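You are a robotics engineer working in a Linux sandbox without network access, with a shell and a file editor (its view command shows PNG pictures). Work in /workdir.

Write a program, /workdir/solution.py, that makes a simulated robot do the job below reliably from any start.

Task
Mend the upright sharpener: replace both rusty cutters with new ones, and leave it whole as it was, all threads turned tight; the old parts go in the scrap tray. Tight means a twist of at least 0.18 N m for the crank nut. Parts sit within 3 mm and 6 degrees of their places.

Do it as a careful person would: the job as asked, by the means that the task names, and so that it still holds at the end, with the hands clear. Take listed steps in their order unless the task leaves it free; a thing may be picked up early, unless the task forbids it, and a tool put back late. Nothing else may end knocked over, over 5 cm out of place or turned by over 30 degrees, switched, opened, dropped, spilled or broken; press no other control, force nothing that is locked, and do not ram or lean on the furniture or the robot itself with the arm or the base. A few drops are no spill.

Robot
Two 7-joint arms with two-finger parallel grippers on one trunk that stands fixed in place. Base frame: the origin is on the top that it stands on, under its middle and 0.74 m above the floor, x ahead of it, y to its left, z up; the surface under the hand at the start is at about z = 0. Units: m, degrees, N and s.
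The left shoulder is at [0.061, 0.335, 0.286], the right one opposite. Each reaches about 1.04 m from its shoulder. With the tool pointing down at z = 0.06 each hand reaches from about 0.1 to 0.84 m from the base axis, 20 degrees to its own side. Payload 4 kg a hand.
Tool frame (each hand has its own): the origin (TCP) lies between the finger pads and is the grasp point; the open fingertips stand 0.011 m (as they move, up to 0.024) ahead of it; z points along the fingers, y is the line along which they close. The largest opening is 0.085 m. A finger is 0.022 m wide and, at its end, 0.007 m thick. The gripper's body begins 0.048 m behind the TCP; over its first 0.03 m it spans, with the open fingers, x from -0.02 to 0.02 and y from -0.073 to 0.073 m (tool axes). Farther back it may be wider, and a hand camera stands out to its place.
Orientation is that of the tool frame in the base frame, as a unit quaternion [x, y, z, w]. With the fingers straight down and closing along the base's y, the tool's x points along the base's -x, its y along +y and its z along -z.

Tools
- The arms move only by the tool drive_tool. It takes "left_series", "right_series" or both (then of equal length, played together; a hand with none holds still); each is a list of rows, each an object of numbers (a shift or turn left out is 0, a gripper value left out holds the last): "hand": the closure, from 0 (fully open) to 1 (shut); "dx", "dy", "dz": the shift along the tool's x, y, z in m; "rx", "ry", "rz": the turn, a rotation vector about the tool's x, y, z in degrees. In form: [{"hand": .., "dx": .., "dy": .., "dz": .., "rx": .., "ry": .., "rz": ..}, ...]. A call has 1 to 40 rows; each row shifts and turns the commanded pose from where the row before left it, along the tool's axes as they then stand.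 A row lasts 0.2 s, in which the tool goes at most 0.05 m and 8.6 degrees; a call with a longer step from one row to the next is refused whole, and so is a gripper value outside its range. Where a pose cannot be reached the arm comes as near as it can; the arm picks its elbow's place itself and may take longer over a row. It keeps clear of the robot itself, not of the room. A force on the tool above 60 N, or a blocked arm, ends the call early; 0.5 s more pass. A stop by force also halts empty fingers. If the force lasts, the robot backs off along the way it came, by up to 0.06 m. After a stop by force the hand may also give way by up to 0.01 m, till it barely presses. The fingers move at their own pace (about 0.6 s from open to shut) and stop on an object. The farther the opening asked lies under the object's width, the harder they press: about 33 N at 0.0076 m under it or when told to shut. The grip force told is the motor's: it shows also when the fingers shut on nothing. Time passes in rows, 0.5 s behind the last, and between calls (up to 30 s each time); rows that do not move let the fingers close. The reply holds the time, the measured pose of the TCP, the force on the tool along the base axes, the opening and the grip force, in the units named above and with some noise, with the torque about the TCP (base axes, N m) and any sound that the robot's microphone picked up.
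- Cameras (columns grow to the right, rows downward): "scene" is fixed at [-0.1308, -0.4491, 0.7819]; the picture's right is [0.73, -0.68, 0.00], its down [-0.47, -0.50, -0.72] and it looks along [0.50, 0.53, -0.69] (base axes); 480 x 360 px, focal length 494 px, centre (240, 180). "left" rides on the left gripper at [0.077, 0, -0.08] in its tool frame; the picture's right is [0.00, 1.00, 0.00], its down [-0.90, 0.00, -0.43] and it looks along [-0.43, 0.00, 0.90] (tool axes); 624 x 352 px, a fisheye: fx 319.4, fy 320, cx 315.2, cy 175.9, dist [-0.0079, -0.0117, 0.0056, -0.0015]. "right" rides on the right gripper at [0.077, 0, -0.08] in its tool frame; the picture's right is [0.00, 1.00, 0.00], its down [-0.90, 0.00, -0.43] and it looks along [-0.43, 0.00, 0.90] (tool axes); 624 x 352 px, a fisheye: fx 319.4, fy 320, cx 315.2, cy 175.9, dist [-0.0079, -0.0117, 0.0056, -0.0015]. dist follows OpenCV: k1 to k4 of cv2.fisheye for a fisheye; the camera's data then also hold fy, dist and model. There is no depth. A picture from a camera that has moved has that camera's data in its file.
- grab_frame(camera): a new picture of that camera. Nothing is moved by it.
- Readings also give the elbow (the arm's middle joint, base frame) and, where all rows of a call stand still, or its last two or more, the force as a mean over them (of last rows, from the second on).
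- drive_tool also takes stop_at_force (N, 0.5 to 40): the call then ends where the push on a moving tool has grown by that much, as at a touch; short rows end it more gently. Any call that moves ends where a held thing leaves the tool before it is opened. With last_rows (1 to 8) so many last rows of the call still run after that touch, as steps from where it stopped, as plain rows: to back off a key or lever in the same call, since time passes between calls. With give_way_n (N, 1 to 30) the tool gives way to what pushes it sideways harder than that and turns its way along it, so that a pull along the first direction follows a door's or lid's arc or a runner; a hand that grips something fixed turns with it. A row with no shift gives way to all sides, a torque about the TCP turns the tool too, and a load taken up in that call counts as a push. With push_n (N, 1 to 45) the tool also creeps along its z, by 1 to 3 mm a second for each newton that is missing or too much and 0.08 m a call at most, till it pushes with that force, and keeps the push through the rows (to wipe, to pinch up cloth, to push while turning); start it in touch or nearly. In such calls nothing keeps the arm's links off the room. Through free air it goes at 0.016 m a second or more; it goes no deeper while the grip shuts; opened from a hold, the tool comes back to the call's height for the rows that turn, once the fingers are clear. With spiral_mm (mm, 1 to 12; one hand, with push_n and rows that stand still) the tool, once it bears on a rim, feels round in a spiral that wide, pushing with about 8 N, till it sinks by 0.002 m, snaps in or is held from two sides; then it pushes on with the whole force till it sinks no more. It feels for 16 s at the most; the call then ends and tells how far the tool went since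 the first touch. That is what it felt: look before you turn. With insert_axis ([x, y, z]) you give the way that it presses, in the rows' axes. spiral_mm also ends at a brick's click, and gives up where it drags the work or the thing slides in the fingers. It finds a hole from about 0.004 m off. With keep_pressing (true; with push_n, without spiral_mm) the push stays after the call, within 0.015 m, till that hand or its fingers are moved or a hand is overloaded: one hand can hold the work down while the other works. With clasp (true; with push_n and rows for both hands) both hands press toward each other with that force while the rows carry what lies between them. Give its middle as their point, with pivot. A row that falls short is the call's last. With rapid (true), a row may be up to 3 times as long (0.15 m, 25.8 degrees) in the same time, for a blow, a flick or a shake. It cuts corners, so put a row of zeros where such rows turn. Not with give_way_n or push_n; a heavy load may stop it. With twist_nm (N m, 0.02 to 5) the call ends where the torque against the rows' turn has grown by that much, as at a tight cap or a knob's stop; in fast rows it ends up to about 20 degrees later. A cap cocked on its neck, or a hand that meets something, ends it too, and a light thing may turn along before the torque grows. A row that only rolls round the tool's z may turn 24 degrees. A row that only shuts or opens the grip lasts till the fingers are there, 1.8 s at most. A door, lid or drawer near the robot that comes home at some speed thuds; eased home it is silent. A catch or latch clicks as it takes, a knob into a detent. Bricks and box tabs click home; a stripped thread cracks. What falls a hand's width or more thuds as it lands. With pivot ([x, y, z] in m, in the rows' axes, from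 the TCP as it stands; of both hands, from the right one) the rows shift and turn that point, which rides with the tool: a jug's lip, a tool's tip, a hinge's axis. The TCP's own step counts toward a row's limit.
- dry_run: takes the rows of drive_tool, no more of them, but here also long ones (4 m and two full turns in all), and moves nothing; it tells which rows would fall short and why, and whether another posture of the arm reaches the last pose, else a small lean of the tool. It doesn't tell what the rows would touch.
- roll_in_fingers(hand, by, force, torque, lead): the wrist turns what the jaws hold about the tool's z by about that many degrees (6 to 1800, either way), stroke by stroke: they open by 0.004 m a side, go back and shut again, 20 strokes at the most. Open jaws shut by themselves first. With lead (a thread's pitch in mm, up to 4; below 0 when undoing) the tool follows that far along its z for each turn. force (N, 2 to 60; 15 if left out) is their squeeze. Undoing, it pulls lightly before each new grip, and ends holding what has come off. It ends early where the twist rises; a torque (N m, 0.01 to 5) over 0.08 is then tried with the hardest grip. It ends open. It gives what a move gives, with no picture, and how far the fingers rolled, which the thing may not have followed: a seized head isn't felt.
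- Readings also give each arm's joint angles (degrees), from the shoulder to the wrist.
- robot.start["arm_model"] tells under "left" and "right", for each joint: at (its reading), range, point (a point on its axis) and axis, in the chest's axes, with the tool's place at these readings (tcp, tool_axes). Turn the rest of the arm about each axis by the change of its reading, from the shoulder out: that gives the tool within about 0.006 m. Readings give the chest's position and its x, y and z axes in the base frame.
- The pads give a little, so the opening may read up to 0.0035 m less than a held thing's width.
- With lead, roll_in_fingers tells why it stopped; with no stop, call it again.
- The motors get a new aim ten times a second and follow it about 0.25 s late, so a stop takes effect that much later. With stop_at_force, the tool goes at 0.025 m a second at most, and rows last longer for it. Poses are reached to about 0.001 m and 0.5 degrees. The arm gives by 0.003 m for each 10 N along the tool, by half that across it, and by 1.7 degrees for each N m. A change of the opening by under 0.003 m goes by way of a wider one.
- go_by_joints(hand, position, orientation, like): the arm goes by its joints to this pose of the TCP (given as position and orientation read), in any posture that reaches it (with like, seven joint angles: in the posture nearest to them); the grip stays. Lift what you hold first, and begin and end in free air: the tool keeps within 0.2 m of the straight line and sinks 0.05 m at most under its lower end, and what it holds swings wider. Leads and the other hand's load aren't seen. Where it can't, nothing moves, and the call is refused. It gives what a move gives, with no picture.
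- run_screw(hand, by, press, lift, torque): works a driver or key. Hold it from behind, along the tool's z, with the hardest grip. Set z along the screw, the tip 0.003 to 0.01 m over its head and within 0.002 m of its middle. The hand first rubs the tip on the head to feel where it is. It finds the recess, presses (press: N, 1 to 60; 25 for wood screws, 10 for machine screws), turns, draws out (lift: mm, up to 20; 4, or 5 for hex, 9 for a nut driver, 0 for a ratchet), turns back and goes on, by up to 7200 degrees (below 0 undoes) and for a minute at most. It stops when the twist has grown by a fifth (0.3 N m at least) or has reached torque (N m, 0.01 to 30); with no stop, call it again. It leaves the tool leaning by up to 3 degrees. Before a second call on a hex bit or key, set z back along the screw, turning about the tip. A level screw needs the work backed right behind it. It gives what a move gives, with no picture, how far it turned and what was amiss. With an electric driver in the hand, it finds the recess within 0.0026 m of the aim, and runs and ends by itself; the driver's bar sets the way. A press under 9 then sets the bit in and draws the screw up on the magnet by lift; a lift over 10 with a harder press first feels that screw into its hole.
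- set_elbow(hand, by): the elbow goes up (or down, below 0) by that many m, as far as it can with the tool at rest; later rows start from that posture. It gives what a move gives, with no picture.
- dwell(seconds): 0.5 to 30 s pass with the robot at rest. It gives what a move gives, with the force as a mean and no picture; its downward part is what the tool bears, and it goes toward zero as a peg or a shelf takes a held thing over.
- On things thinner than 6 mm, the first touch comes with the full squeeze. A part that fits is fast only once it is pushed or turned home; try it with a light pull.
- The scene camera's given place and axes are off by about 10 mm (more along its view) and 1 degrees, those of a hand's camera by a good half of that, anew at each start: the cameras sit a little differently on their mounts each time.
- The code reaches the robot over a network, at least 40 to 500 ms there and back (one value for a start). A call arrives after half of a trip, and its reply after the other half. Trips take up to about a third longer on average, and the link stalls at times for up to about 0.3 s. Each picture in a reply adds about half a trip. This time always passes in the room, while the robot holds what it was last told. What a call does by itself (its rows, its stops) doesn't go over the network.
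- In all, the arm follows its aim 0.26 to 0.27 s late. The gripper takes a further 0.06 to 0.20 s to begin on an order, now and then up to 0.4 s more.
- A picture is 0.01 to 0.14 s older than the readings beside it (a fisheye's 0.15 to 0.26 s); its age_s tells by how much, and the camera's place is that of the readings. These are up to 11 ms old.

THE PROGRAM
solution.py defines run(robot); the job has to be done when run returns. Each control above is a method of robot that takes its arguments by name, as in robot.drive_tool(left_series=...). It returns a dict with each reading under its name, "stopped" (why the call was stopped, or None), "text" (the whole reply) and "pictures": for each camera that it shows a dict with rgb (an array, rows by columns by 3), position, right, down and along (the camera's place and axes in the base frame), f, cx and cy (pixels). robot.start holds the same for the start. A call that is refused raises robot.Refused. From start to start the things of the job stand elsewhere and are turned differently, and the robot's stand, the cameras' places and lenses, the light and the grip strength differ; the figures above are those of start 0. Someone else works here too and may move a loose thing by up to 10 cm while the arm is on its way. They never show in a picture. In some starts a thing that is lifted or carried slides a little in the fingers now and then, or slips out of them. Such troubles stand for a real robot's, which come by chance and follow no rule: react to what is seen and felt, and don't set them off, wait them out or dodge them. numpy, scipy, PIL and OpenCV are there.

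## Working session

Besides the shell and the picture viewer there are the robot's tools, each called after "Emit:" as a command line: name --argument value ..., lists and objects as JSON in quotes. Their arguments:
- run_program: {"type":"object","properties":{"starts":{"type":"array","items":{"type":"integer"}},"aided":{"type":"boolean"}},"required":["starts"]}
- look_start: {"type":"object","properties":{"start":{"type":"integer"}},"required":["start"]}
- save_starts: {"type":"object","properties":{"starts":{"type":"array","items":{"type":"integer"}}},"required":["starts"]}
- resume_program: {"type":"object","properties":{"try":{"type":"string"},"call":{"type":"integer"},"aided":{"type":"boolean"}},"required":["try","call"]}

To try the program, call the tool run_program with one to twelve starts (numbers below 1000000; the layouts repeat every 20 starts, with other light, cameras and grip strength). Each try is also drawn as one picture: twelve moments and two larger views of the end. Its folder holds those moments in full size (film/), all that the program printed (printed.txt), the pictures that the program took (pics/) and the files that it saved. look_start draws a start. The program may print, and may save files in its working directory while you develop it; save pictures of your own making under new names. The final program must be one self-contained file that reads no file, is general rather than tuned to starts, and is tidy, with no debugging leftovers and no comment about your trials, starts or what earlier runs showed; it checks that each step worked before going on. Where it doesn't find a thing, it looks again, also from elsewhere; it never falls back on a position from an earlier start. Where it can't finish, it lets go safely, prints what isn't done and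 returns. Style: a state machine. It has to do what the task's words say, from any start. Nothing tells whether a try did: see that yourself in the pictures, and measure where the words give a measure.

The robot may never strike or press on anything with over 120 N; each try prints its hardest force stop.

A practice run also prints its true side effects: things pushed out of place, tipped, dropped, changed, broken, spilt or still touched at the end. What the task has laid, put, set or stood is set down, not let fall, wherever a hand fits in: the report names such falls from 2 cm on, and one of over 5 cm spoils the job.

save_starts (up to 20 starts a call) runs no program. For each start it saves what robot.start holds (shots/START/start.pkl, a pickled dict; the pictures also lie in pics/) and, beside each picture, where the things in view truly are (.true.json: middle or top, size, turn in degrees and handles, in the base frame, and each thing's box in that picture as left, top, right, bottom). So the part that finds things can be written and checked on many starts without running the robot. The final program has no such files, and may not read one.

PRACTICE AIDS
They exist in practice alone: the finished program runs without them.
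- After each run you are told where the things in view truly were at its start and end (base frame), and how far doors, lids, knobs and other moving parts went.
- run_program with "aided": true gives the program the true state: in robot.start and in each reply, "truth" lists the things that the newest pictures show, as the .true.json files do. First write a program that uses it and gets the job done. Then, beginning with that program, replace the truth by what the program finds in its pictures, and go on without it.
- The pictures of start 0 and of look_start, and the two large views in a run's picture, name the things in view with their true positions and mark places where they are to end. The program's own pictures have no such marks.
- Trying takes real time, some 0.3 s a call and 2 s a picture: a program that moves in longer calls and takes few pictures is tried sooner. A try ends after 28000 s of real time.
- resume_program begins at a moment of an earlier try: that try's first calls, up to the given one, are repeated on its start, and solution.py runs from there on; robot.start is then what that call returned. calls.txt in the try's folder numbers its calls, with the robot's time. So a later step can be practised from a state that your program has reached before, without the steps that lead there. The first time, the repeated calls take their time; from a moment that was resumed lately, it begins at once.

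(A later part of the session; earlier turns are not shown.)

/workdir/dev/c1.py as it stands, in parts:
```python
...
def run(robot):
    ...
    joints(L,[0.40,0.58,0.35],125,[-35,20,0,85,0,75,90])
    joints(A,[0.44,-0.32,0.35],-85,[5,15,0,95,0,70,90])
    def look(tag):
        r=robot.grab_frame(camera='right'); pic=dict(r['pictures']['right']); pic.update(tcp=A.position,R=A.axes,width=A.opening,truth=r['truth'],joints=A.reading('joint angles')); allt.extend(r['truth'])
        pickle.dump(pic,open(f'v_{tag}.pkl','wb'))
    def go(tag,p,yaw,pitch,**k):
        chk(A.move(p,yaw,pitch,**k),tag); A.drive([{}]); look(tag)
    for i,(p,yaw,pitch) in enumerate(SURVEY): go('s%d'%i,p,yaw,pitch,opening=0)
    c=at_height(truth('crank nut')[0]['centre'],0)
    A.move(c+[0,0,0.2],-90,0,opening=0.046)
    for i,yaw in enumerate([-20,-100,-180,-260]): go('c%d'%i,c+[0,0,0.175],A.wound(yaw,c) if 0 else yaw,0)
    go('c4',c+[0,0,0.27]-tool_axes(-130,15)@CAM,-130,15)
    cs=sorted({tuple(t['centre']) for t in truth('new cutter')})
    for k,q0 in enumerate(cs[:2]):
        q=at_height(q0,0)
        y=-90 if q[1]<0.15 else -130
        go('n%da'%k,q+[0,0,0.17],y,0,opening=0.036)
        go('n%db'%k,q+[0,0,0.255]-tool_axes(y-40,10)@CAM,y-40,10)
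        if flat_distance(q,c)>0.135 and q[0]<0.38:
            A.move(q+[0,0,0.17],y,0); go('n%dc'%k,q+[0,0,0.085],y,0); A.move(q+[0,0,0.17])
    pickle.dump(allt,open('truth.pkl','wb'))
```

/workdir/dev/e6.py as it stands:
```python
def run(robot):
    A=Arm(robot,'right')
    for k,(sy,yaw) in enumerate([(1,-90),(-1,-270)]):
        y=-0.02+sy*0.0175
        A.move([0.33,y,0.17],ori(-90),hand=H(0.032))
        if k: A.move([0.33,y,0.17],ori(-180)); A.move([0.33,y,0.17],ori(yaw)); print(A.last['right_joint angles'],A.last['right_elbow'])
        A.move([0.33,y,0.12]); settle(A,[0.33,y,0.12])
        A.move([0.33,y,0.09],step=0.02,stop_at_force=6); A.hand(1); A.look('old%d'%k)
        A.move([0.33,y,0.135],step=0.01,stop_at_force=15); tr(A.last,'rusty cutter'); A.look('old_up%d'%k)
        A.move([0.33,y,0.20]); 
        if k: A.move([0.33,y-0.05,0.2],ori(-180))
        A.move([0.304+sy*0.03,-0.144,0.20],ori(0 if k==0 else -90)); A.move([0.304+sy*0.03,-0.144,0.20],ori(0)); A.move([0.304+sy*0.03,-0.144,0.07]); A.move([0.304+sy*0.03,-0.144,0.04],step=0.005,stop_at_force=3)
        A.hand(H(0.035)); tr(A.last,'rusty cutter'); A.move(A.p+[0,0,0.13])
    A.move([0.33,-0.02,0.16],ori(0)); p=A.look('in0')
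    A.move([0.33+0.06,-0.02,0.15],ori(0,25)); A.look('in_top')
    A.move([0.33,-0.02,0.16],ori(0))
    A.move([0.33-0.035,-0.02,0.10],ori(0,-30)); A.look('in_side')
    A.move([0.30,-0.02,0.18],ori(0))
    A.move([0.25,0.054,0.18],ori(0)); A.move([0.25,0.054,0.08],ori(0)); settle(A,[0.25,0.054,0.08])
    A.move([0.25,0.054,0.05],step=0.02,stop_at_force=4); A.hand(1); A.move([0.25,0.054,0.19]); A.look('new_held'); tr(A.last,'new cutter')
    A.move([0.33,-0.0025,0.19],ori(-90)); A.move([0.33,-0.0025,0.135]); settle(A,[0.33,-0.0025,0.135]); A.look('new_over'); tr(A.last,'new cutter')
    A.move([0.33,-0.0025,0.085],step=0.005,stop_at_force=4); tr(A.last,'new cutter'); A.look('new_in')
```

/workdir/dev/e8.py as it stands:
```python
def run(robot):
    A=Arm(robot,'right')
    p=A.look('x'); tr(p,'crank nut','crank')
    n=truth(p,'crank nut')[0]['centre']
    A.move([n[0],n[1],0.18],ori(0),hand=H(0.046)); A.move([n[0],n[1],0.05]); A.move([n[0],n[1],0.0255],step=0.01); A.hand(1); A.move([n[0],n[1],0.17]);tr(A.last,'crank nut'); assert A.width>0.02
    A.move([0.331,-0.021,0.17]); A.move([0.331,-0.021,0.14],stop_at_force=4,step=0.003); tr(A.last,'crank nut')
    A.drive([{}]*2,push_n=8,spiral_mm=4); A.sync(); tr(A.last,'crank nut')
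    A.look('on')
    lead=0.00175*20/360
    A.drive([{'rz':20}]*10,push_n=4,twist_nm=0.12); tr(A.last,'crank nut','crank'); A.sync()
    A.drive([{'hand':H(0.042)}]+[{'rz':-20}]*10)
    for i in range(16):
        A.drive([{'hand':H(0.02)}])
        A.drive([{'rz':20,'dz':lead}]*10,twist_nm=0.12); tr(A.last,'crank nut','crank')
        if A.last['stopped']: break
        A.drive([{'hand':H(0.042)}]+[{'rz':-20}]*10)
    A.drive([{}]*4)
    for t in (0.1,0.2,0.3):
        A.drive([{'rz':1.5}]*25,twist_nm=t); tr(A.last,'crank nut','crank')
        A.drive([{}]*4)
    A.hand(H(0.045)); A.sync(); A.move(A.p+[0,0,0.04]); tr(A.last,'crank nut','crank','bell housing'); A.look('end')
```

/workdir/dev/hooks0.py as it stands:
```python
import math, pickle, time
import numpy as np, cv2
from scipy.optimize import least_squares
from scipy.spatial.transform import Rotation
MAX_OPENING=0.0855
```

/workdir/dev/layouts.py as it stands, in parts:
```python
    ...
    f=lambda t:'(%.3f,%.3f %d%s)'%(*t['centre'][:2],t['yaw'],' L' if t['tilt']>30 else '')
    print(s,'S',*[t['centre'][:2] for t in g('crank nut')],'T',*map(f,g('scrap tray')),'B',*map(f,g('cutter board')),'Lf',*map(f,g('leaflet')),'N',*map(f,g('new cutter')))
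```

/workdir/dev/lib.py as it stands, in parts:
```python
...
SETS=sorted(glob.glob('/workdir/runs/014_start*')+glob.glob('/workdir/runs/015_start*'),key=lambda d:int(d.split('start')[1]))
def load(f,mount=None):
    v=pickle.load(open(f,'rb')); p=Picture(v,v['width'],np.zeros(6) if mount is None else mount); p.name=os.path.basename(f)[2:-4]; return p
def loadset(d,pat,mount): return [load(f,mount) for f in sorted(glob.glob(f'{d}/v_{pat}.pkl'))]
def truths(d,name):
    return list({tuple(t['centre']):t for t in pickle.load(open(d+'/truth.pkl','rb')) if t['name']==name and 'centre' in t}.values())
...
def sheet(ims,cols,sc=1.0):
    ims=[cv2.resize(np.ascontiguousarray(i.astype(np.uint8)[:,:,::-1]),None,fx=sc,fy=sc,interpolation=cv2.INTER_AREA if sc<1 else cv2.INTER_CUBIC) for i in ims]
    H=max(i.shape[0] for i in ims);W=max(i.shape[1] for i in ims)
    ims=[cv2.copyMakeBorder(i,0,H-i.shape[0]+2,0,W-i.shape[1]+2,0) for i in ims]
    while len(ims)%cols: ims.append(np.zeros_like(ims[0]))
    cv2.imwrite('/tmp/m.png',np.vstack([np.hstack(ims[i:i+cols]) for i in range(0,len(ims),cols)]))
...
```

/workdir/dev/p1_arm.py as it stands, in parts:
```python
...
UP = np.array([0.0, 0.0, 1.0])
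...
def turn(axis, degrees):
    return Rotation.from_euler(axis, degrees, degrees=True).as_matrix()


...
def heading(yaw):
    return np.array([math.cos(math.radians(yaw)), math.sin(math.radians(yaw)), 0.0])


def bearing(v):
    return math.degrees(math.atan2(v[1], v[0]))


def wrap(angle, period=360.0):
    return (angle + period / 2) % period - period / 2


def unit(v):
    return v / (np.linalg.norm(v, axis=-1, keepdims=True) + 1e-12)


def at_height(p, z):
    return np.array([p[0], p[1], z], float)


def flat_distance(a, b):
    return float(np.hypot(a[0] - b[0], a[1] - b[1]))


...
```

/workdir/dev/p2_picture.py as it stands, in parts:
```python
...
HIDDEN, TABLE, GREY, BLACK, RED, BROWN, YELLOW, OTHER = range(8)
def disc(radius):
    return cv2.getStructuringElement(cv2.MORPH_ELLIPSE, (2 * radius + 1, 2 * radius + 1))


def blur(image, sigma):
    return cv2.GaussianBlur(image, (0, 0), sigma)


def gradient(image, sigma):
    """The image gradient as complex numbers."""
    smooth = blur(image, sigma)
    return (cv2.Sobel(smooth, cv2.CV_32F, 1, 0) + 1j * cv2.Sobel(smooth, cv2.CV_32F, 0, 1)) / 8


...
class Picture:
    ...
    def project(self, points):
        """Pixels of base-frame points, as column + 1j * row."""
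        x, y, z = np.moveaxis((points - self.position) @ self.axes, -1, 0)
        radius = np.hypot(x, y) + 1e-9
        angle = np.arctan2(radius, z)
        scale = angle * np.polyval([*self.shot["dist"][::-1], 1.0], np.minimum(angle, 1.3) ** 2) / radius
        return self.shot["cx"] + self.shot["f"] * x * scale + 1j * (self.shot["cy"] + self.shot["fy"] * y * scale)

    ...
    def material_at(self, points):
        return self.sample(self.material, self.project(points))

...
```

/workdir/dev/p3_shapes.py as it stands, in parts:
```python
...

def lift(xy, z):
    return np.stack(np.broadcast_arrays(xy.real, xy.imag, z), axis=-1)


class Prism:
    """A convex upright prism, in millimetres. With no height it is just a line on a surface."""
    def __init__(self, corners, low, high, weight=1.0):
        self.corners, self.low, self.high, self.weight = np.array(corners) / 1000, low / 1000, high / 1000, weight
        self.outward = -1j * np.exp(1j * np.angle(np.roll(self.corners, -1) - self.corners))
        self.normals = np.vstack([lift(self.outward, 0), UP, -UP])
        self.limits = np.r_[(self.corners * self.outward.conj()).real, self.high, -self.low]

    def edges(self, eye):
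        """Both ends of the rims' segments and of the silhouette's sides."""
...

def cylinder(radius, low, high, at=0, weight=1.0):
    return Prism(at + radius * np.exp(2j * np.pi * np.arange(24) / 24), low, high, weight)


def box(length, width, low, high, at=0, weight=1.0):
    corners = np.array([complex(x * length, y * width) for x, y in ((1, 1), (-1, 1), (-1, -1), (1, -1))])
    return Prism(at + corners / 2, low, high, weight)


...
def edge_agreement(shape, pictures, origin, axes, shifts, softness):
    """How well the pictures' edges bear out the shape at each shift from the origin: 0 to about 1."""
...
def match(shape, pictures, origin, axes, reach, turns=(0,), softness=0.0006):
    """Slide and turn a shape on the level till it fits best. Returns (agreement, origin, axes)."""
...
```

View /tmp/m.png

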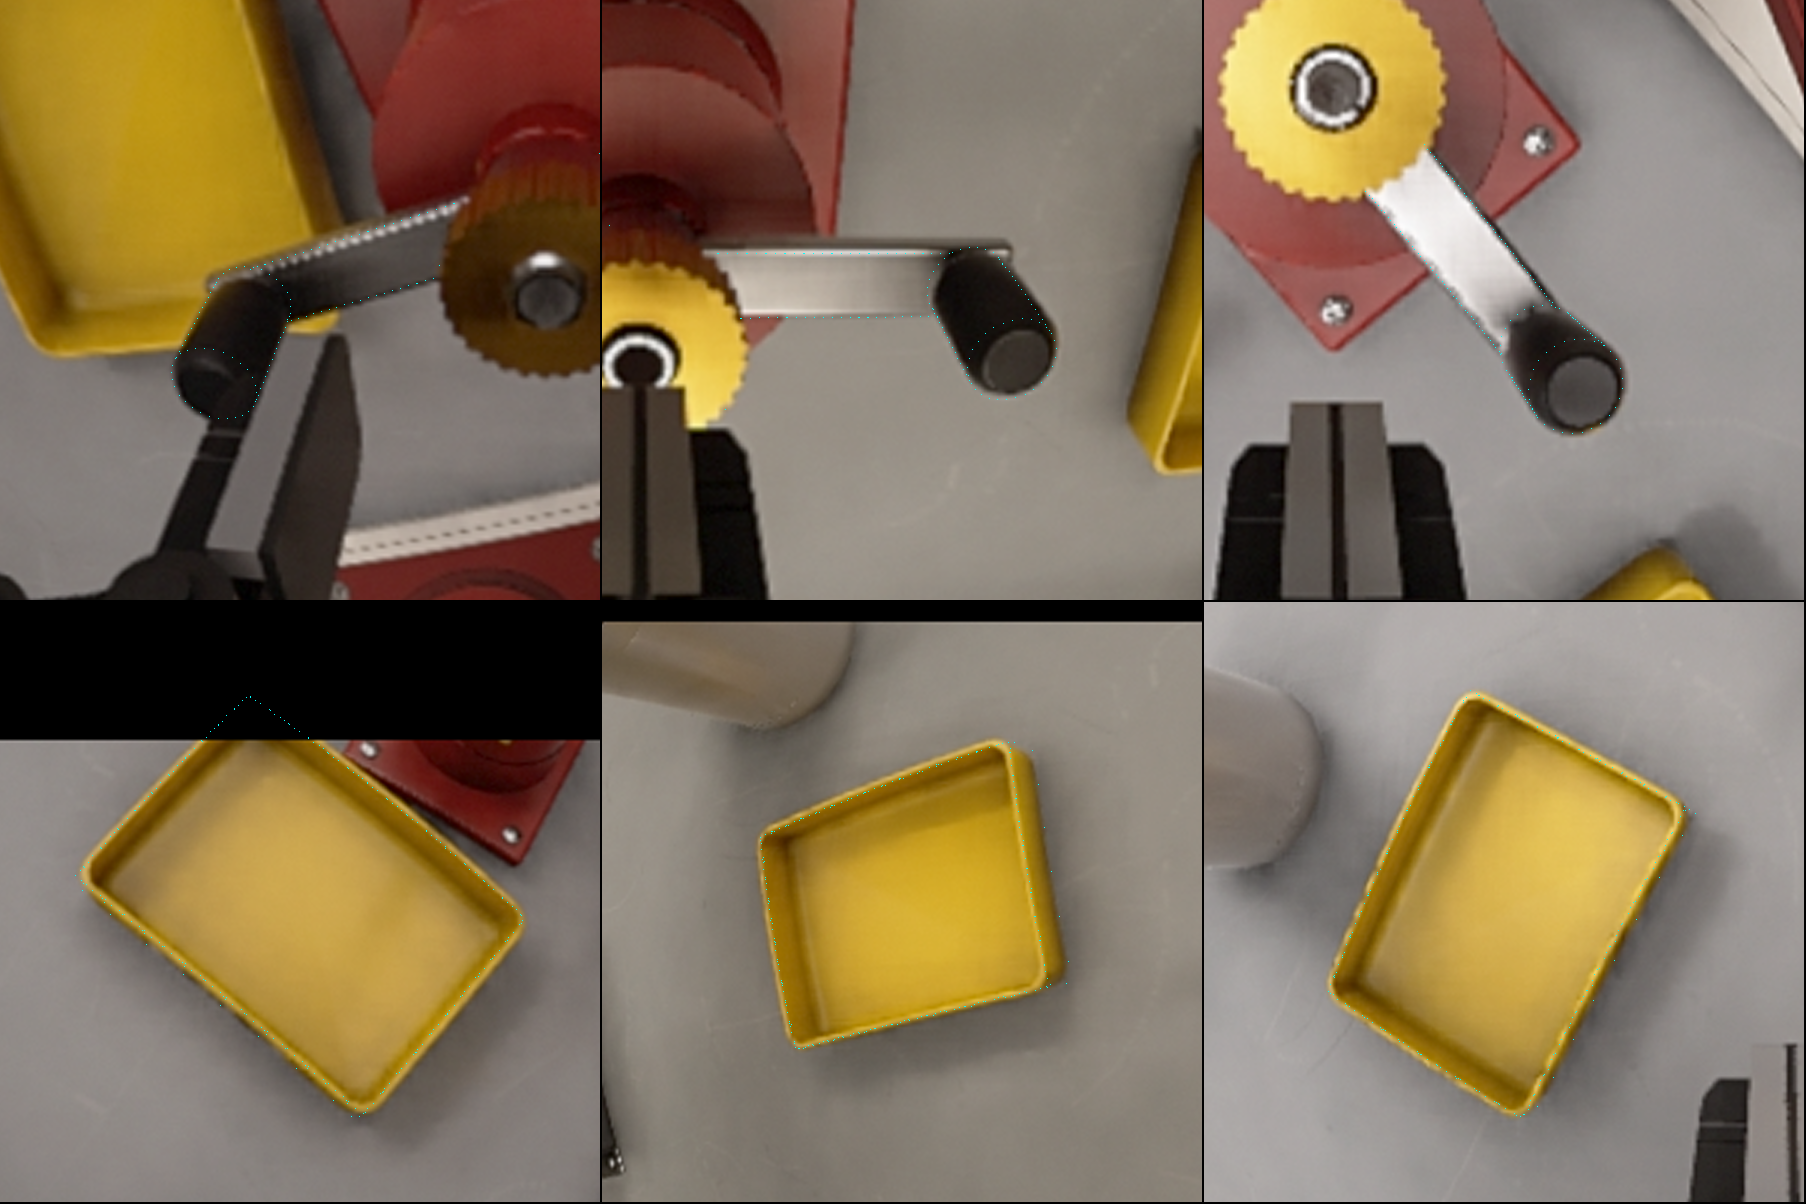

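```bash
cd /workdir && sed -i 's/^import math, pickle, time/import math, pickle, time\nfrom dataclasses import dataclass, replace/' dev/hooks0.py && python3 - <<'E'
s=open('dev/p3_shapes.py').read()
s=s.replace('''        self.limits = np.r_[(self.corners * self.outward.conj()).real, self.high, -self.low]
''','''        self.limits = np.r_[(self.corners * self.outward.conj()).real, self.high, -self.low]
        self.vertices = np.vstack([lift(self.corners, self.low), lift(self.corners, self.high)])
''')
open('dev/p3_shapes.py','w').write(s)
E
cat > dev/p4_bench.py <<'E'
# ---------------------------------------------------------------- the things of the job

LEVEL = np.eye(3)
ON_ITS_SIDE = turn("y", 90)


@dataclass(eq=False)
class Kind:
    """A sort of thing. Its shape lies about the middle of its main body, z along the bore."""
    name: str
    shape: list
    materials: tuple
    radius: float
    height: float
    period: float = 0       # degrees after which it looks the same when upright; 0 if round
    softness: float = 0.0006
    seat: float = 0.0       # height of its middle in the sharpener
    grip: float = 0.0       # the TCP's height over its middle
    opening: float = 0.0    # of the fingers that come for it

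    def rests(self):
        """The ways in which it may be found: (axes, height of its middle, period of its looks)."""
        rests = [(LEVEL, self.height / 2, self.period)]
        if self in (NEW_CUTTER, RUSTY_CUTTER):
            rests += [(LEVEL, self.height / 2 + BOARD.height, 0), (ON_ITS_SIDE, self.radius, 180)]
        return rests


CUTTER_SHAPE = [cylinder(8.3, -21, 21), cylinder(2.7, 21, 21, weight=2)]
NUT = Kind("crank nut", [cylinder(15.7, -7.5, 7.5), cylinder(6, 7.5, 7.5, weight=2)], (YELLOW, BROWN),
           0.0157, 0.015, seat=0.1235, grip=0.0175, opening=0.046)
CRANK = Kind("crank", [cylinder(11.5, -7, 7), cylinder(6, 7, 7), box(56, 12, -3, 0, at=36), cylinder(7.6, 0, 23.5, at=58)],
             (GREY, BLACK), 0.0115, 0.014, period=360, seat=0.109, grip=0.0185, opening=0.042)
BELL = Kind("bell housing", [cylinder(33, -34, 23), cylinder(11.5, 23, 34), cylinder(6, 34, 34)], (RED,),
            0.033, 0.068, seat=0.068, grip=0.027, opening=MAX_OPENING)
NEW_CUTTER = Kind("new cutter", CUTTER_SHAPE, (GREY, BLACK), 0.009, 0.042, softness=0.001, seat=0.061, grip=0.029, opening=0.034)
RUSTY_CUTTER = replace(NEW_CUTTER, name="rusty cutter", materials=(RED, BROWN, BLACK))
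TRAY = Kind("scrap tray", [box(148, 108, -14, 14)], (YELLOW, BROWN), 0.054, 0.028, period=180, softness=0.0015)
BOARD = Kind("cutter board", [box(110, 50, -6, 6), cylinder(2, 6, 18, at=25), cylinder(2, 6, 18, at=-25)], (BROWN, YELLOW),
             0.025, 0.012, period=180, softness=0.001)

PLATE = [box(110, 90, 2, 11), cylinder(33, 11, 34, weight=0.3)]
STAND = Kind("sharpener", PLATE + [cylinder(6, 34, 131)], (RED,), 0.045, 0.0, period=180, softness=0.0012)
SCREWS = np.array([(x * 0.0461, y * 0.0362, 0.011) for x in (1, -1) for y in (1, -1)])
SPINDLE_TOP = 0.131
PIN_OFFSET = 0.0175
PIN_TOP = 0.070
TRAY_FLOOR = 0.004


@dataclass(eq=False)
class Thing:
    kind: Kind
    middle: np.ndarray
    axes: np.ndarray
    score: float = 1.0

    @property
    def upright(self):
        return self.axes[2, 2] > 0.9

    @property
    def yaw(self):
        """Where its x axis points, or its top end if it lies."""
        return bearing(self.axes[:, 0 if self.upright else 2])

    def place(self, points):
        return self.middle + points @ self.axes.T

    def solids(self):
        return [self.place(prism.vertices) for prism in self.kind.shape if prism.high > prism.low]

    def fill(self, pictures):
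        """The share of its body that the pictures show in its own material."""
        points = np.vstack([0.7 * solid + 0.3 * solid.mean(axis=0) for solid in self.solids()])
        seen = np.concatenate([picture.material_at(points) for picture in pictures])
        return np.isin(seen, self.kind.materials).sum() / max(np.sum(seen != HIDDEN), len(points) / 2)

    def fitted(self, pictures, reach, swing=0):
        """The same thing where the pictures show it, within `reach` and `swing` of here."""
        turns = np.linspace(-swing, swing, 5) if swing and (self.kind.period or not self.upright) else (0,)
        agreement, middle, axes = match(self.kind.shape, pictures, self.middle, self.axes, reach, turns, self.kind.softness)
        thing = Thing(self.kind, middle, axes)
        thing.score = agreement * thing.fill(pictures)
        return thing


def best_of(things):
    return max(things, key=lambda thing: thing.score, default=None)


def best_views(pictures, point, count):
    """The pictures that show the point, the nearest first."""
    showing = [picture for picture in pictures if picture.material_at(point) != HIDDEN]
    return sorted(showing, key=lambda picture: np.linalg.norm(picture.position - point))[:count]


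# ---------------------------------------------------------------- a plan of the bench

CELL = 0.003
PLAN_CORNER = np.array([0.0, -0.72])
PLAN = lift(np.add.outer(np.arange(240), 1j * np.arange(400)) * CELL + complex(*PLAN_CORNER), 0)


def cells(points):
    return np.rint((points[..., :2] - PLAN_CORNER) / CELL).astype(np.int32)


def heights_of(things):
    """The plan with the height of each thing over its footprint."""
    heights = np.zeros(PLAN.shape[:2], np.float32)
    for solid in (solid for thing in things for solid in thing.solids()):
        layer = np.zeros_like(heights)
        cv2.fillConvexPoly(layer, cv2.convexHull(cells(solid)[:, ::-1].copy()), float(solid[:, 2].max()))
        np.maximum(heights, layer, out=heights)
    return heights


def likely_cells(pictures, materials, height):
    """For each cell, how well all views agree that one of the materials is there at that height."""
    seen = np.array([picture.material_at(PLAN + height * UP) for picture in pictures])
    votes = np.isin(seen, materials).sum(axis=0) - 2.0 * (seen == TABLE).sum(axis=0)
    return np.clip(votes / np.maximum((seen != HIDDEN).sum(axis=0), 2), 0, 1).astype(np.float32)


def stencil(kind, axes):
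    """A filter that answers to the thing's footprint with something else around it."""
    footprint = heights_of([Thing(kind, PLAN[45, 45] + UP, axes)])[:91, :91] > 0
    inner, near, far = (cv2.dilate(footprint.astype(np.float32), disc(radius)) for radius in (0, 2, 5))
    return inner / inner.sum() - 0.8 * (far - near) / (far - near).sum()


def search(kind, pictures, tries=5):
    """Where the pictures may show things of this kind, the likeliest first."""
    found = []
    for axes, height, period in kind.rests():
        likely = likely_cells(pictures, kind.materials, height + 0.2 * kind.height * axes[2, 2])
        poses = [turn("z", yaw) @ axes for yaw in range(0, period or 1, 15)]
        answers = np.array([cv2.filter2D(likely, -1, stencil(kind, pose)) for pose in poses])
        for _ in range(tries):
            pose, i, k = np.unravel_index(answers.argmax(), answers.shape)
            answer, middle = answers[pose, i, k], PLAN[i, k] + height * UP
            if answer < 0.2:
                break
            answers[:, np.linalg.norm(PLAN - PLAN[i, k], axis=2) < 2 * kind.radius] = 0
            found.append(Thing(kind, middle, poses[pose]).fitted(best_views(pictures, middle, 5), 0.004 + kind.radius / 5, 10))
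            found[-1].answer = answer
    found.sort(key=lambda thing: -thing.score)
    return [thing for n, thing in enumerate(found)
            if all(flat_distance(thing.middle, better.middle) > 1.9 * kind.radius for better in found[:n])]
E
cat > /tmp/t.py <<'E'
exec(open('/workdir/dev/lib.py').read())
M=pickle.load(open('dev/mounts.pkl','rb'))
for d in SETS:
    m,pose=M[d]; P=loadset(d,'s*',m)+loadset(d,'c*',m); t0=time.time()
    print(d[-7:])
    for kind,n in ((NEW_CUTTER,4),(TRAY,2),(BOARD,2)):
        T=truths(d,kind.name); F=search(kind,P,5 if n>2 else 2); o=[]
        for f in F[:n]:
            t=min(T,key=lambda t:flat_distance(t['centre'],f.middle)); e=(f.middle-t['centre'])*1000
            o.append('%.2f/%.2f '%(f.score,f.answer)+('ok(%.1f,%.1f,%.0f)'%tuple(e) if np.hypot(*e[:2])<12 else 'NO(%.2f,%.2f)'%tuple(f.middle[:2]))+('' if f.upright else 'L'))
        print('   ',kind.name,' | '.join(o))
    print('   ',round(time.time()-t0,1))
E
python3 /tmp/t.py
```

```text
_start0
    new cutter 0.61/0.94 ok(0.6,0.2,0) | 0.55/0.98 ok(0.2,0.2,0) | 0.12/0.80 NO(0.10,0.30)L | 0.09/0.77 NO(0.01,0.30)
    scrap tray 0.72/0.88 ok(1.7,-0.6,-1) | 0.01/0.30 NO(0.26,0.13)
    cutter board 0.54/0.96 ok(0.4,0.2,-6) | 0.24/0.71 NO(0.26,-0.14)
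    2.5
_start1
    new cutter 0.56/0.92 ok(0.9,-0.5,0) | 0.25/0.93 ok(4.7,-4.0,0)L | 0.17/0.80 NO(0.71,0.30)L | 0.10/0.73 NO(0.41,0.36)
    scrap tray 0.71/0.94 ok(1.5,-0.5,-1) | 0.01/0.31 NO(0.39,0.18)
    cutter board 0.54/0.90 ok(1.6,0.4,-6) | 0.20/0.72 NO(0.27,-0.22)
    2.4
_start6
    new cutter 0.58/0.81 ok(-0.6,0.9,0) | 0.14/0.89 ok(-1.0,-2.0,12) | 0.13/0.80 NO(0.10,0.31)L | 0.09/0.74 NO(0.48,-0.28)
    scrap tray 0.67/0.93 ok(-0.4,-0.9,-1) | 0.03/0.32 NO(0.19,0.17)
    cutter board 0.56/0.92 ok(-0.2,0.9,-6) | 0.20/0.71 NO(0.22,-0.22)
    2.6
_start8
    new cutter 0.54/0.95 ok(-0.3,-0.1,0) | 0.26/0.84 NO(0.71,0.15)L | 0.20/0.84 ok(-0.4,0.4,12) | 0.12/0.85 NO(0.30,0.32)
    scrap tray 0.67/0.89 ok(-0.1,-1.1,-1) | 0.01/0.29 NO(0.26,-0.03)
    cutter board 0.53/0.96 ok(-0.6,0.3,-6) | 0.14/0.70 NO(0.27,-0.49)
    2.6
_start9
    new cutter 0.64/0.96 ok(0.0,0.2,0) | 0.32/0.79 ok(10.0,-1.1,0)L | 0.19/0.79 NO(0.20,-0.62)L | 0.12/0.86 NO(0.10,-0.68)L
    scrap tray 0.73/0.95 ok(0.5,-0.7,-1) | 0.00/0.33 NO(0.18,0.06)
    cutter board 0.50/0.89 ok(-0.3,0.0,-6) | 0.27/0.71 NO(0.22,-0.27)
    2.5
start10
    new cutter 0.58/0.98 ok(-0.4,-0.6,0) | 0.50/0.84 ok(-0.5,-0.1,0) | 0.20/0.83 NO(0.71,0.40)L | 0.17/0.76 NO(0.71,0.42)L
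    scrap tray 0.70/0.97 ok(-0.3,-1.3,-1) | 0.03/0.38 NO(0.26,-0.72)
    cutter board 0.54/0.94 ok(-1.4,0.0,-6) | 0.21/0.73 NO(0.27,-0.12)
    2.5
start11
    new cutter 0.53/0.90 ok(0.4,1.1,0) | 0.50/0.96 ok(0.7,0.9,0) | 0.18/0.74 NO(0.35,0.32)L | 0.10/0.81 NO(0.11,0.31)L
    scrap tray 0.70/0.95 ok(0.7,-0.7,-1) | 0.01/0.29 NO(0.21,0.09)
    cutter board 0.53/0.95 ok(0.0,0.7,-6) | 0.27/0.71 NO(0.22,-0.27)
    2.4
start12
    new cutter 0.52/0.98 ok(-0.6,0.0,0) | 0.14/0.77 ok(0.5,0.4,12) | 0.13/0.79 NO(0.11,0.31)L | 0.09/0.79 NO(0.01,-0.66)L
    scrap tray 0.67/0.97 ok(-0.1,-1.1,-1) | 0.00/0.31 NO(0.26,0.21)
    cutter board 0.56/0.95 ok(-1.4,0.2,-6) | 0.22/0.72 NO(0.27,-0.17)
    2.5
start14
    new cutter 0.62/0.98 ok(-0.1,0.7,0) | 0.19/0.78 ok(4.0,0.5,0)L | 0.16/0.76 NO(0.54,-0.19)L | 0.12/0.78 NO(0.00,0.30)
    scrap tray 0.74/0.95 ok(0.1,-1.1,-1) | 0.00/0.30 NO(0.27,0.15)
    cutter board 0.55/0.95 ok(-0.9,0.7,-6) | 0.20/0.71 NO(0.27,-0.22)
    2.5
start15
    new cutter 0.56/0.96 ok(0.2,0.4,0) | 0.15/0.79 NO(0.71,0.30)L | 0.14/0.79 NO(0.15,-0.61)L | 0.12/0.78 NO(0.11,0.31)L
    scrap tray 0.70/0.95 ok(0.9,-0.9,-1) | 0.02/0.29 NO(0.21,0.18)
    cutter board 0.47/0.86 ok(0.2,0.3,-6) | 0.19/0.72 NO(0.27,-0.22)
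    2.4
start17
    new cutter 0.53/0.96 ok(1.3,0.9,0) | 0.30/0.93 ok(1.7,-4.3,0)L | 0.26/0.86 NO(0.71,0.16)L | 0.24/0.77 NO(0.71,0.14)L
    scrap tray 0.67/0.94 ok(1.0,1.0,-1) | 0.01/0.30 NO(0.22,-0.00)
    cutter board 0.51/0.91 ok(0.7,1.0,-6) | 0.18/0.71 NO(0.21,-0.23)
    2.5
start19
    new cutter 0.60/0.99 ok(0.7,-0.5,0) | 0.60/0.89 ok(0.0,0.5,0) | 0.09/0.83 NO(0.34,-0.71)L | 0.09/0.85 NO(0.71,0.35)L
    scrap tray 0.69/0.96 ok(0.3,-0.7,-1) | 0.01/0.30 NO(0.26,0.18)
    cutter board 0.57/0.94 ok(-0.1,0.0,-6) | 0.19/0.71 NO(0.27,-0.17)
    2.4
```

```bash
cd /workdir && cat > /tmp/t.py <<'E'
exec(open('/workdir/dev/lib.py').read())
M=pickle.load(open('dev/mounts.pkl','rb')); ims=[]
for d in SETS:
    m,pose=M[d]
    T=sorted(truths(d,'new cutter'),key=lambda t:tuple(t['centre']))
    for k,t in enumerate(T):
        if t['tilt']>30:
            P=loadset(d,f'n{k}*',m); c=np.array(t['centre']); P+=best_views(loadset(d,'s*',m)+loadset(d,'c*',m),c,5-len(P))
            u=heading(t['yaw']-90); v=np.cross(UP,u); print(d,t['yaw'],t['tilt'],[p.name for p in P])
            g=c+0.003*UP+np.arange(-36,36,0.2)[None,:,None]*u/1000+np.arange(-20,20,0.2)[:,None,None]*v/1000
            for p in P:
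                px=p.project(g); im=cv2.remap(p.rgb,px.real.astype(np.float32),px.imag.astype(np.float32),cv2.INTER_CUBIC).clip(0,255)
                for a in (-21,21): cv2.line(im,(180+a*5,30),(180+a*5,45),(0,255,0))
                ims.append(im)
sheet(ims,5)
E
python3 /tmp/t.py
```

```text
/workdir/runs/014_start1 86.0 89 ['n0a', 'n0b', 'n0c', 'c0', 'c2']
/workdir/runs/014_start9 3.0 89 ['n0a', 'n0b', 'c1', 'c4', 'c3']
/workdir/runs/015_start14 -175.0 89 ['n0a', 'n0b', 'c1', 'c0', 'c4']
/workdir/runs/015_start17 -74.0 89 ['n0a', 'n0b', 'n0c', 'c4', 'c2']
```

View /tmp/m.png

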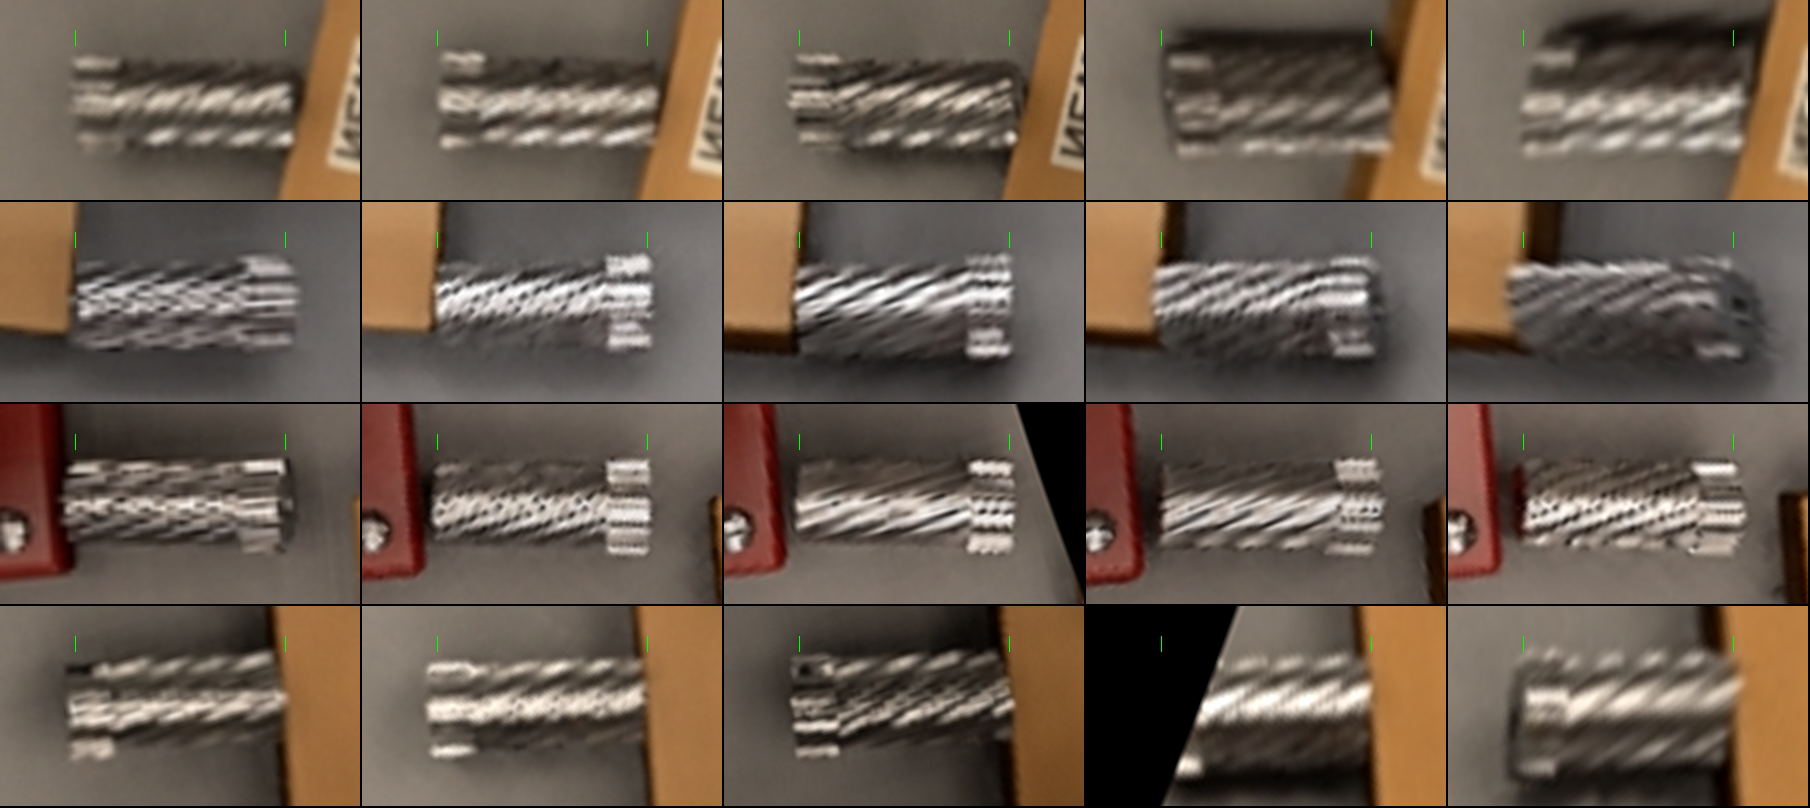

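```bash
cd /workdir && python3 - <<'E'
s=open('dev/p3_shapes.py').read()
s=s.replace('''def cylinder(radius, low, high, at=0, weight=1.0):
    return Prism(at + radius * np.exp(2j * np.pi * np.arange(24) / 24), low, high, weight)
''','''class Teeth(Prism):
    """Lines up a cylinder's side that wind round it by `twist` degrees."""

    def __init__(self, radius, low, high, twist, weight):
        super().__init__(radius * CIRCLE, low, high, weight)
        rise = np.linspace(0, 1, 9)
        self.lines = lift(np.outer(self.corners, np.exp(1j * math.radians(twist) * rise)), self.low + rise * (self.high - self.low))

    def edges(self, eye):
        across = unit(self.lines[:, 1:, :2]) @ unit(eye)[:2]
        facing = across > 0.45 * np.linalg.norm(unit(eye)[:2])
        return self.lines[:, :-1][facing], self.lines[:, 1:][facing]


def cylinder(radius, low, high, at=0, weight=1.0):
    return Prism(at + radius * CIRCLE, low, high, weight)
''').replace('''def lift(xy''','''CIRCLE = np.exp(2j * np.pi * np.arange(24) / 24)


def lift(xy''')
open('dev/p3_shapes.py','w').write(s)
E
cat > /tmp/t.py <<'E'
exec(open('/workdir/dev/lib.py').read())
M=pickle.load(open('dev/mounts.pkl','rb')); C=[]
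for d in SETS:
    m,pose=M[d]; bias=at_height(pose[:2]-truths(d,'crank nut')[0]['centre'][:2],0); S=loadset(d,'s*',m)+loadset(d,'c*',m)
    T=sorted(truths(d,'new cutter'),key=lambda t:tuple(t['centre']))
    for k,t in enumerate(T):
        c=np.array(t['centre'])+bias; C.append((d,t,c,loadset(d,f'n{k}*',m),best_views(S,c,5)))
L=[x for x in C if x[1]['tilt']>30]; U=[x for x in C if x[1]['tilt']<30]
Z=np.zeros((1,3)); gear={'1':-90,'9':-90,'14':-90,'17':-90}
for d,t,c,N,S in L:
    best=[]
    for flip in (0,180):
        ax=turn('z',t['yaw']-90+flip)@ON_ITS_SIDE
        print(d[-7:],flip,[round(edge_agreement([Teeth(8,-21,12,tw,1)],N,c,ax,Z,0.0004)[0],2) for tw in (-150,-110,-70,0,70,90,110,130,150)],'gear',[round(edge_agreement([Teeth(8.5,13,20,tw*7/33,1)],N,c,ax,Z,0.0004)[0],2) for tw in (-110,0,110)])
pickle.dump([(d,t,c) for d,t,c,N,S in C],open('/tmp/c.pkl','wb'))
E
python3 /tmp/t.py
```

```text
_start1 0 [np.float64(0.09), np.float64(0.14), np.float64(0.18), np.float64(0.25), np.float64(0.25), np.float64(0.22), np.float64(0.24), np.float64(0.2), np.float64(0.18)] gear [np.float64(0.14), np.float64(0.27), np.float64(0.21)]
_start1 180 [np.float64(0.09), np.float64(0.15), np.float64(0.19), np.float64(0.24), np.float64(0.24), np.float64(0.25), np.float64(0.22), np.float64(0.21), np.float64(0.2)] gear [np.float64(0.22), np.float64(0.31), np.float64(0.22)]
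_start9 0 [np.float64(0.04), np.float64(0.09), np.float64(0.13), np.float64(0.19), np.float64(0.21), np.float64(0.21), np.float64(0.21), np.float64(0.19), np.float64(0.18)] gear [np.float64(0.15), np.float64(0.12), np.float64(0.14)]
_start9 180 [np.float64(0.06), np.float64(0.11), np.float64(0.15), np.float64(0.19), np.float64(0.21), np.float64(0.2), np.float64(0.19), np.float64(0.19), np.float64(0.16)] gear [np.float64(0.05), np.float64(0.19), np.float64(0.19)]
start14 0 [np.float64(0.05), np.float64(0.1), np.float64(0.15), np.float64(0.21), np.float64(0.21), np.float64(0.21), np.float64(0.22), np.float64(0.2), np.float64(0.17)] gear [np.float64(0.16), np.float64(0.28), np.float64(0.15)]
start14 180 [np.float64(0.09), np.float64(0.12), np.float64(0.17), np.float64(0.2), np.float64(0.18), np.float64(0.18), np.float64(0.14), np.float64(0.14), np.float64(0.12)] gear [np.float64(0.09), np.float64(0.2), np.float64(0.21)]
start17 0 [np.float64(0.1), np.float64(0.15), np.float64(0.21), np.float64(0.26), np.float64(0.25), np.float64(0.25), np.float64(0.25), np.float64(0.23), np.float64(0.21)] gear [np.float64(0.06), np.float64(0.19), np.float64(0.22)]
start17 180 [np.float64(0.05), np.float64(0.11), np.float64(0.17), np.float64(0.24), np.float64(0.24), np.float64(0.25), np.float64(0.24), np.float64(0.24), np.float64(0.23)] gear [np.float64(0.19), np.float64(0.29), np.float64(0.19)]
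```

```bash
cd /workdir && cat > /tmp/t.py <<'E'
exec(open('/workdir/dev/lib.py').read())
M=pickle.load(open('dev/mounts.pkl','rb')); C=[]
for d in SETS:
    m,pose=M[d]; bias=at_height(pose[:2]-truths(d,'crank nut')[0]['centre'][:2],0)
    T=sorted(truths(d,'new cutter'),key=lambda t:tuple(t['centre']))
    for k,t in enumerate(T):
        if t['tilt']<30: continue
        c=np.array(t['centre'])+bias; P=loadset(d,f'n{k}*',m); P+=best_views(loadset(d,'s*',m)+loadset(d,'c*',m),c,5-len(P))
        u=heading(t['yaw']-90+(180 if d[-2:] in('t1','17') else 0)); v=np.cross(UP,u)
        a=np.arange(-26,26,0.4)[None,:,None]/1000; b=np.arange(-12,12.1,0.4)[:,None,None]/1000
        g=c+a*u+b*v+np.sqrt(np.maximum(0.008**2-b**2,0))*UP*0.8
        print(d)
        for p in P:
            px=p.project(g); im=cv2.remap(p.rgb.mean(axis=2),px.real.astype(np.float32),px.imag.astype(np.float32),cv2.INTER_CUBIC)
            G=gradient(im/im.mean(),1.2); inner=np.abs(b[:,0,0])<0.0075; outer=(np.abs(b[:,0,0])>0.008)&(np.abs(b[:,0,0])<0.0108)
            zones=[(a[0,:,0]>lo)&(a[0,:,0]<hi) for lo,hi in ((-0.019,-0.0135),(0.0135,0.019))]
            s=[(G[inner][:,z]**2).imag.sum()/(np.abs(G[inner][:,z])**2).sum() for z in zones]
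            w=[np.abs(G[outer][:,z].imag).mean() for z in zones]
            print('   ',p.name,'slant',np.round(s,2),'wide',np.round(np.array(w)/sum(w),2))
E
python3 /tmp/t.py
```

```text
/workdir/runs/014_start1
    n0a slant [ 0.38 -0.01] wide [0.58 0.42]
    n0b slant [ 0.26 -0.07] wide [0.44 0.56]
    n0c slant [ 0.33 -0.12] wide [0.47 0.53]
    c0 slant [0.47 0.09] wide [0.41 0.59]
    c2 slant [0.38 0.03] wide [0.4 0.6]
/workdir/runs/014_start9
    n0a slant [0.44 0.04] wide [0.33 0.67]
    n0b slant [0.48 0.03] wide [0.11 0.89]
    c1 slant [0.69 0.1 ] wide [0.19 0.81]
    c4 slant [0.57 0.07] wide [0.33 0.67]
    c3 slant [ 0.09 -0.1 ] wide [0.44 0.56]
/workdir/runs/015_start14
    n0a slant [0.16 0.04] wide [0.32 0.68]
    n0b slant [ 0.42 -0.  ] wide [0.15 0.85]
    c1 slant [ 0.36 -0.04] wide [0.15 0.85]
    c0 slant [ 0.51 -0.05] wide [0.15 0.85]
    c4 slant [ 0.45 -0.04] wide [0.2 0.8]
/workdir/runs/015_start17
    n0a slant [ 0.28 -0.02] wide [0.62 0.38]
    n0b slant [0.37 0.01] wide [0.23 0.77]
    n0c slant [0.5 0.1] wide [0.28 0.72]
    c4 slant [0.38 0.61] wide [0.37 0.63]
    c2 slant [0.44 0.03] wide [0.5 0.5]
```

```bash
cd /workdir && cat > /tmp/t.py <<'E'
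exec(open('/workdir/dev/lib.py').read())
M=pickle.load(open('dev/mounts.pkl','rb')); C=[]
for d in SETS:
    m,pose=M[d]; bias=at_height(pose[:2]-truths(d,'crank nut')[0]['centre'][:2],0); S=loadset(d,'s*',m)+loadset(d,'c*',m)
    T=sorted(truths(d,'new cutter'),key=lambda t:tuple(t['centre']))
    for k,t in enumerate(T):
        c=np.array(t['centre'])+bias; C.append((d,t,c,loadset(d,f'n{k}*',m),best_views(S,c,5)))
L=[x for x in C if x[1]['tilt']>30]; U=[x for x in C if x[1]['tilt']<30]
np.set_printoptions(precision=1,suppress=True,linewidth=200)
for name,sh in (('plain',CUTTER_SHAPE),('teeth.1',CUTTER_SHAPE+[Teeth(8.2,-20,20,70,0.1)]),('teeth.3',CUTTER_SHAPE+[Teeth(8.2,-20,20,70,0.3)]),('teeth1',CUTTER_SHAPE+[Teeth(8.2,-20,20,70,1)])):
  for soft in (0.0005,0.001):
    print(name,soft)
    for which in (3,4):
        o=[]
        for x in L:
            d,t,c=x[:3]; ax=turn('z',t['yaw']-90)@ON_ITS_SIDE; P=x[which][:2] if which==3 else x[4]
            s,mid,a2=match(sh,P,c+[0.002,0.003,0],turn('z',7)@ax,0.012,np.linspace(-15,15,5),soft)
            o.append('%.2f %s %.0f'%(s,(ax.T@(mid-c))[1:]*1000,wrap(bearing(a2[:,2])-bearing(ax[:,2]))))
        print('  L',' | '.join(o))
    if name in('plain','teeth.1'):
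      for lab,sel in (('a',lambda x:x[3][:1]),('b',lambda x:x[3][1:2]),('c',lambda x:x[3][2:]),('ab',lambda x:x[3][:2]),('S',lambda x:x[4])):
        E=[];Sc=[]
        for x in U:
            if not sel(x): continue
            s,mid,_=match(sh,sel(x),x[2]+[0.003,0.002,0],LEVEL,0.012,(0,),soft); E.append(np.linalg.norm(mid-x[2])*1000); Sc.append(s)
        print('  U',lab,len(E),'err',np.percentile(E,[50,90,100]),'score',np.round(np.percentile(Sc,[0,10,50]),2).tolist())
E
python3 /tmp/t.py
```

```text
plain 0.0005
  L 0.33 [0.3 0.5] -2 | 0.28 [10.4  1.3] -2 | 0.33 [-0.9 -0.3] -1 | 0.27 [-0.8 -1. ] -1
  L 0.25 [-3.7  4.5] 5 | 0.27 [10.   4.3] -0 | 0.20 [-10.3  -6.2] -2 | 0.36 [4.9 0.6] 0
  U a 20 err [0.5 0.7 1. ] score [0.37, 0.42, 0.5]
  U b 20 err [0.4 0.7 1. ] score [0.38, 0.4, 0.49]
  U c 10 err [0.6 1.  1.2] score [0.41, 0.42, 0.46]
  U ab 20 err [0.5 0.6 1. ] score [0.39, 0.42, 0.48]
  U S 20 err [0.8 1.  1.1] score [0.28, 0.45, 0.48]
plain 0.001
  L 0.37 [0.5 0.3] -2 | 0.41 [10.6  1.1] -1 | 0.35 [ 6.  -1.8] 1 | 0.33 [-5.5 -0.9] -4
  L 0.26 [-6.1  4.8] 11 | 0.30 [10.   4.1] -1 | 0.25 [-10.3  -6.3] -1 | 0.36 [5.1 0.8] 1
  U a 20 err [0.5 0.8 0.9] score [0.6, 0.63, 0.73]
  U b 20 err [0.4 0.7 1. ] score [0.68, 0.71, 0.73]
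  U c 10 err [0.7 1.  1.3] score [0.6, 0.67, 0.71]
  U ab 20 err [0.5 0.6 1. ] score [0.66, 0.68, 0.72]
  U S 20 err [0.7 1.  1.1] score [0.4, 0.51, 0.57]
teeth.1 0.0005
  L 0.32 [-0.3  0.8] 3 | 0.25 [10.7  1.4] 0 | 0.30 [-0.7 -0.3] -0 | 0.27 [-0.9 -0.9] -1
  L 0.25 [1.5 1.2] -0 | 0.25 [10.1  3.1] 0 | 0.18 [-4.2 -0.4] -1 | 0.34 [4.9 0.6] 1
  U a 20 err [0.6 0.8 1. ] score [0.36, 0.39, 0.47]
  U b 20 err [0.4 0.8 0.9] score [0.36, 0.39, 0.48]
  U c 10 err [0.6 1.1 1.4] score [0.37, 0.39, 0.44]
  U ab 20 err [0.5 0.6 1.1] score [0.38, 0.39, 0.46]
  U S 20 err [0.8 1.  1.1] score [0.27, 0.41, 0.44]
teeth.1 0.001
  L 0.34 [0.5 0.3] -2 | 0.36 [10.6  1.4] -1 | 0.33 [-10.4   0.1] 2 | 0.29 [-1.  -1.1] -1
  L 0.27 [-6.3  4.8] 10 | 0.28 [10.   4.3] -0 | 0.23 [ 5.7 -0.2] 2 | 0.35 [5.  0.6] 0
  U a 20 err [0.5 0.8 0.9] score [0.57, 0.59, 0.69]
  U b 20 err [0.4 0.7 1. ] score [0.68, 0.7, 0.73]
  U c 10 err [0.7 1.1 1.3] score [0.56, 0.62, 0.65]
  U ab 20 err [0.5 0.6 1. ] score [0.63, 0.65, 0.7]
  U S 20 err [0.7 1.  1.1] score [0.38, 0.47, 0.52]
teeth.3 0.0005
  L 0.31 [0.5 0.5] -2 | 0.23 [10.8  1.4] 2 | 0.28 [-0.7 -0.2] -0 | 0.28 [-0.9 -1. ] -2
  L 0.26 [-3.5  4.5] 5 | 0.24 [9.9 3. ] 0 | 0.19 [-1.8 -0.3] -0 | 0.31 [4.9 0.6] 1
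teeth.3 0.001
  L 0.34 [0.7 0.3] -2 | 0.32 [10.5  0.2] -1 | 0.30 [-10.2   0.1] 2 | 0.30 [-0.9 -0.9] -2
  L 0.29 [-6.1  4.7] 11 | 0.26 [9.9 3. ] 0 | 0.21 [-4.4 -0.2] 1 | 0.33 [5.3 0.6] 1
teeth1 0.0005
  L 0.29 [-0.6  0.5] 3 | 0.24 [1.3 0.6] 3 | 0.25 [-3.  -0.3] 1 | 0.27 [-1.2 -1.1] -1
  L 0.29 [2.  1.4] 3 | 0.23 [ 9.2 -8.3] -2 | 0.21 [-2.  -0.1] 0 | 0.29 [6.  0.5] 2
teeth1 0.001
  L 0.32 [-0.5  0.4] 3 | 0.30 [1.5 0.4] 4 | 0.29 [-3.1 -0.3] 1 | 0.33 [-4.1 -0.8] -2
  L 0.29 [2.1 1.2] 3 | 0.24 [ 9.7 -8.5] -3 | 0.22 [ 1.2 -0.1] 3 | 0.32 [6.  0.7] 1
```

```bash
cd /workdir && cat > /tmp/t.py <<'E'
exec(open('/workdir/dev/lib.py').read())
M=pickle.load(open('dev/mounts.pkl','rb')); ims=[]
def texture(p):
    g=p.shade.mean(axis=2)
    band=np.abs(blur(g,0.6)-blur(g,1.3))
    coloured=cv2.dilate((p.material>BLACK).astype(np.uint8),disc(2))>0
    return blur(np.minimum(band/0.03,1)*~coloured,1.2)
for d in SETS:
    m,pose=M[d]
    T=sorted(truths(d,'new cutter'),key=lambda t:tuple(t['centre']))
    for k,t in enumerate(T):
        if t['tilt']>30:
            P=loadset(d,f'n{k}*',m); c=np.array(t['centre']); S=loadset(d,'s*',m); P+=best_views(S,c,5-len(P))
            u=heading(t['yaw']-90); v=np.cross(UP,u)
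            g=c+0.002*UP+np.arange(-36,36,0.25)[None,:,None]*u/1000+np.arange(-24,24,0.25)[:,None,None]*v/1000
            def rect(p):
                px=p.project(g); return cv2.remap(texture(p),px.real.astype(np.float32),px.imag.astype(np.float32),cv2.INTER_LINEAR)
            for im in [rect(p) for p in P]+[np.mean([rect(p) for p in best_views(S+loadset(d,'c*',m),c,5)],axis=0)]:
                im=np.dstack([im*255]*3).astype(np.uint8); cv2.rectangle(im,(144-84,96-36),(144+84,96+36),(0,255,0)); ims.append(im)
sheet(ims,6)
E
python3 /tmp/t.py
```

```text
(no output)
```

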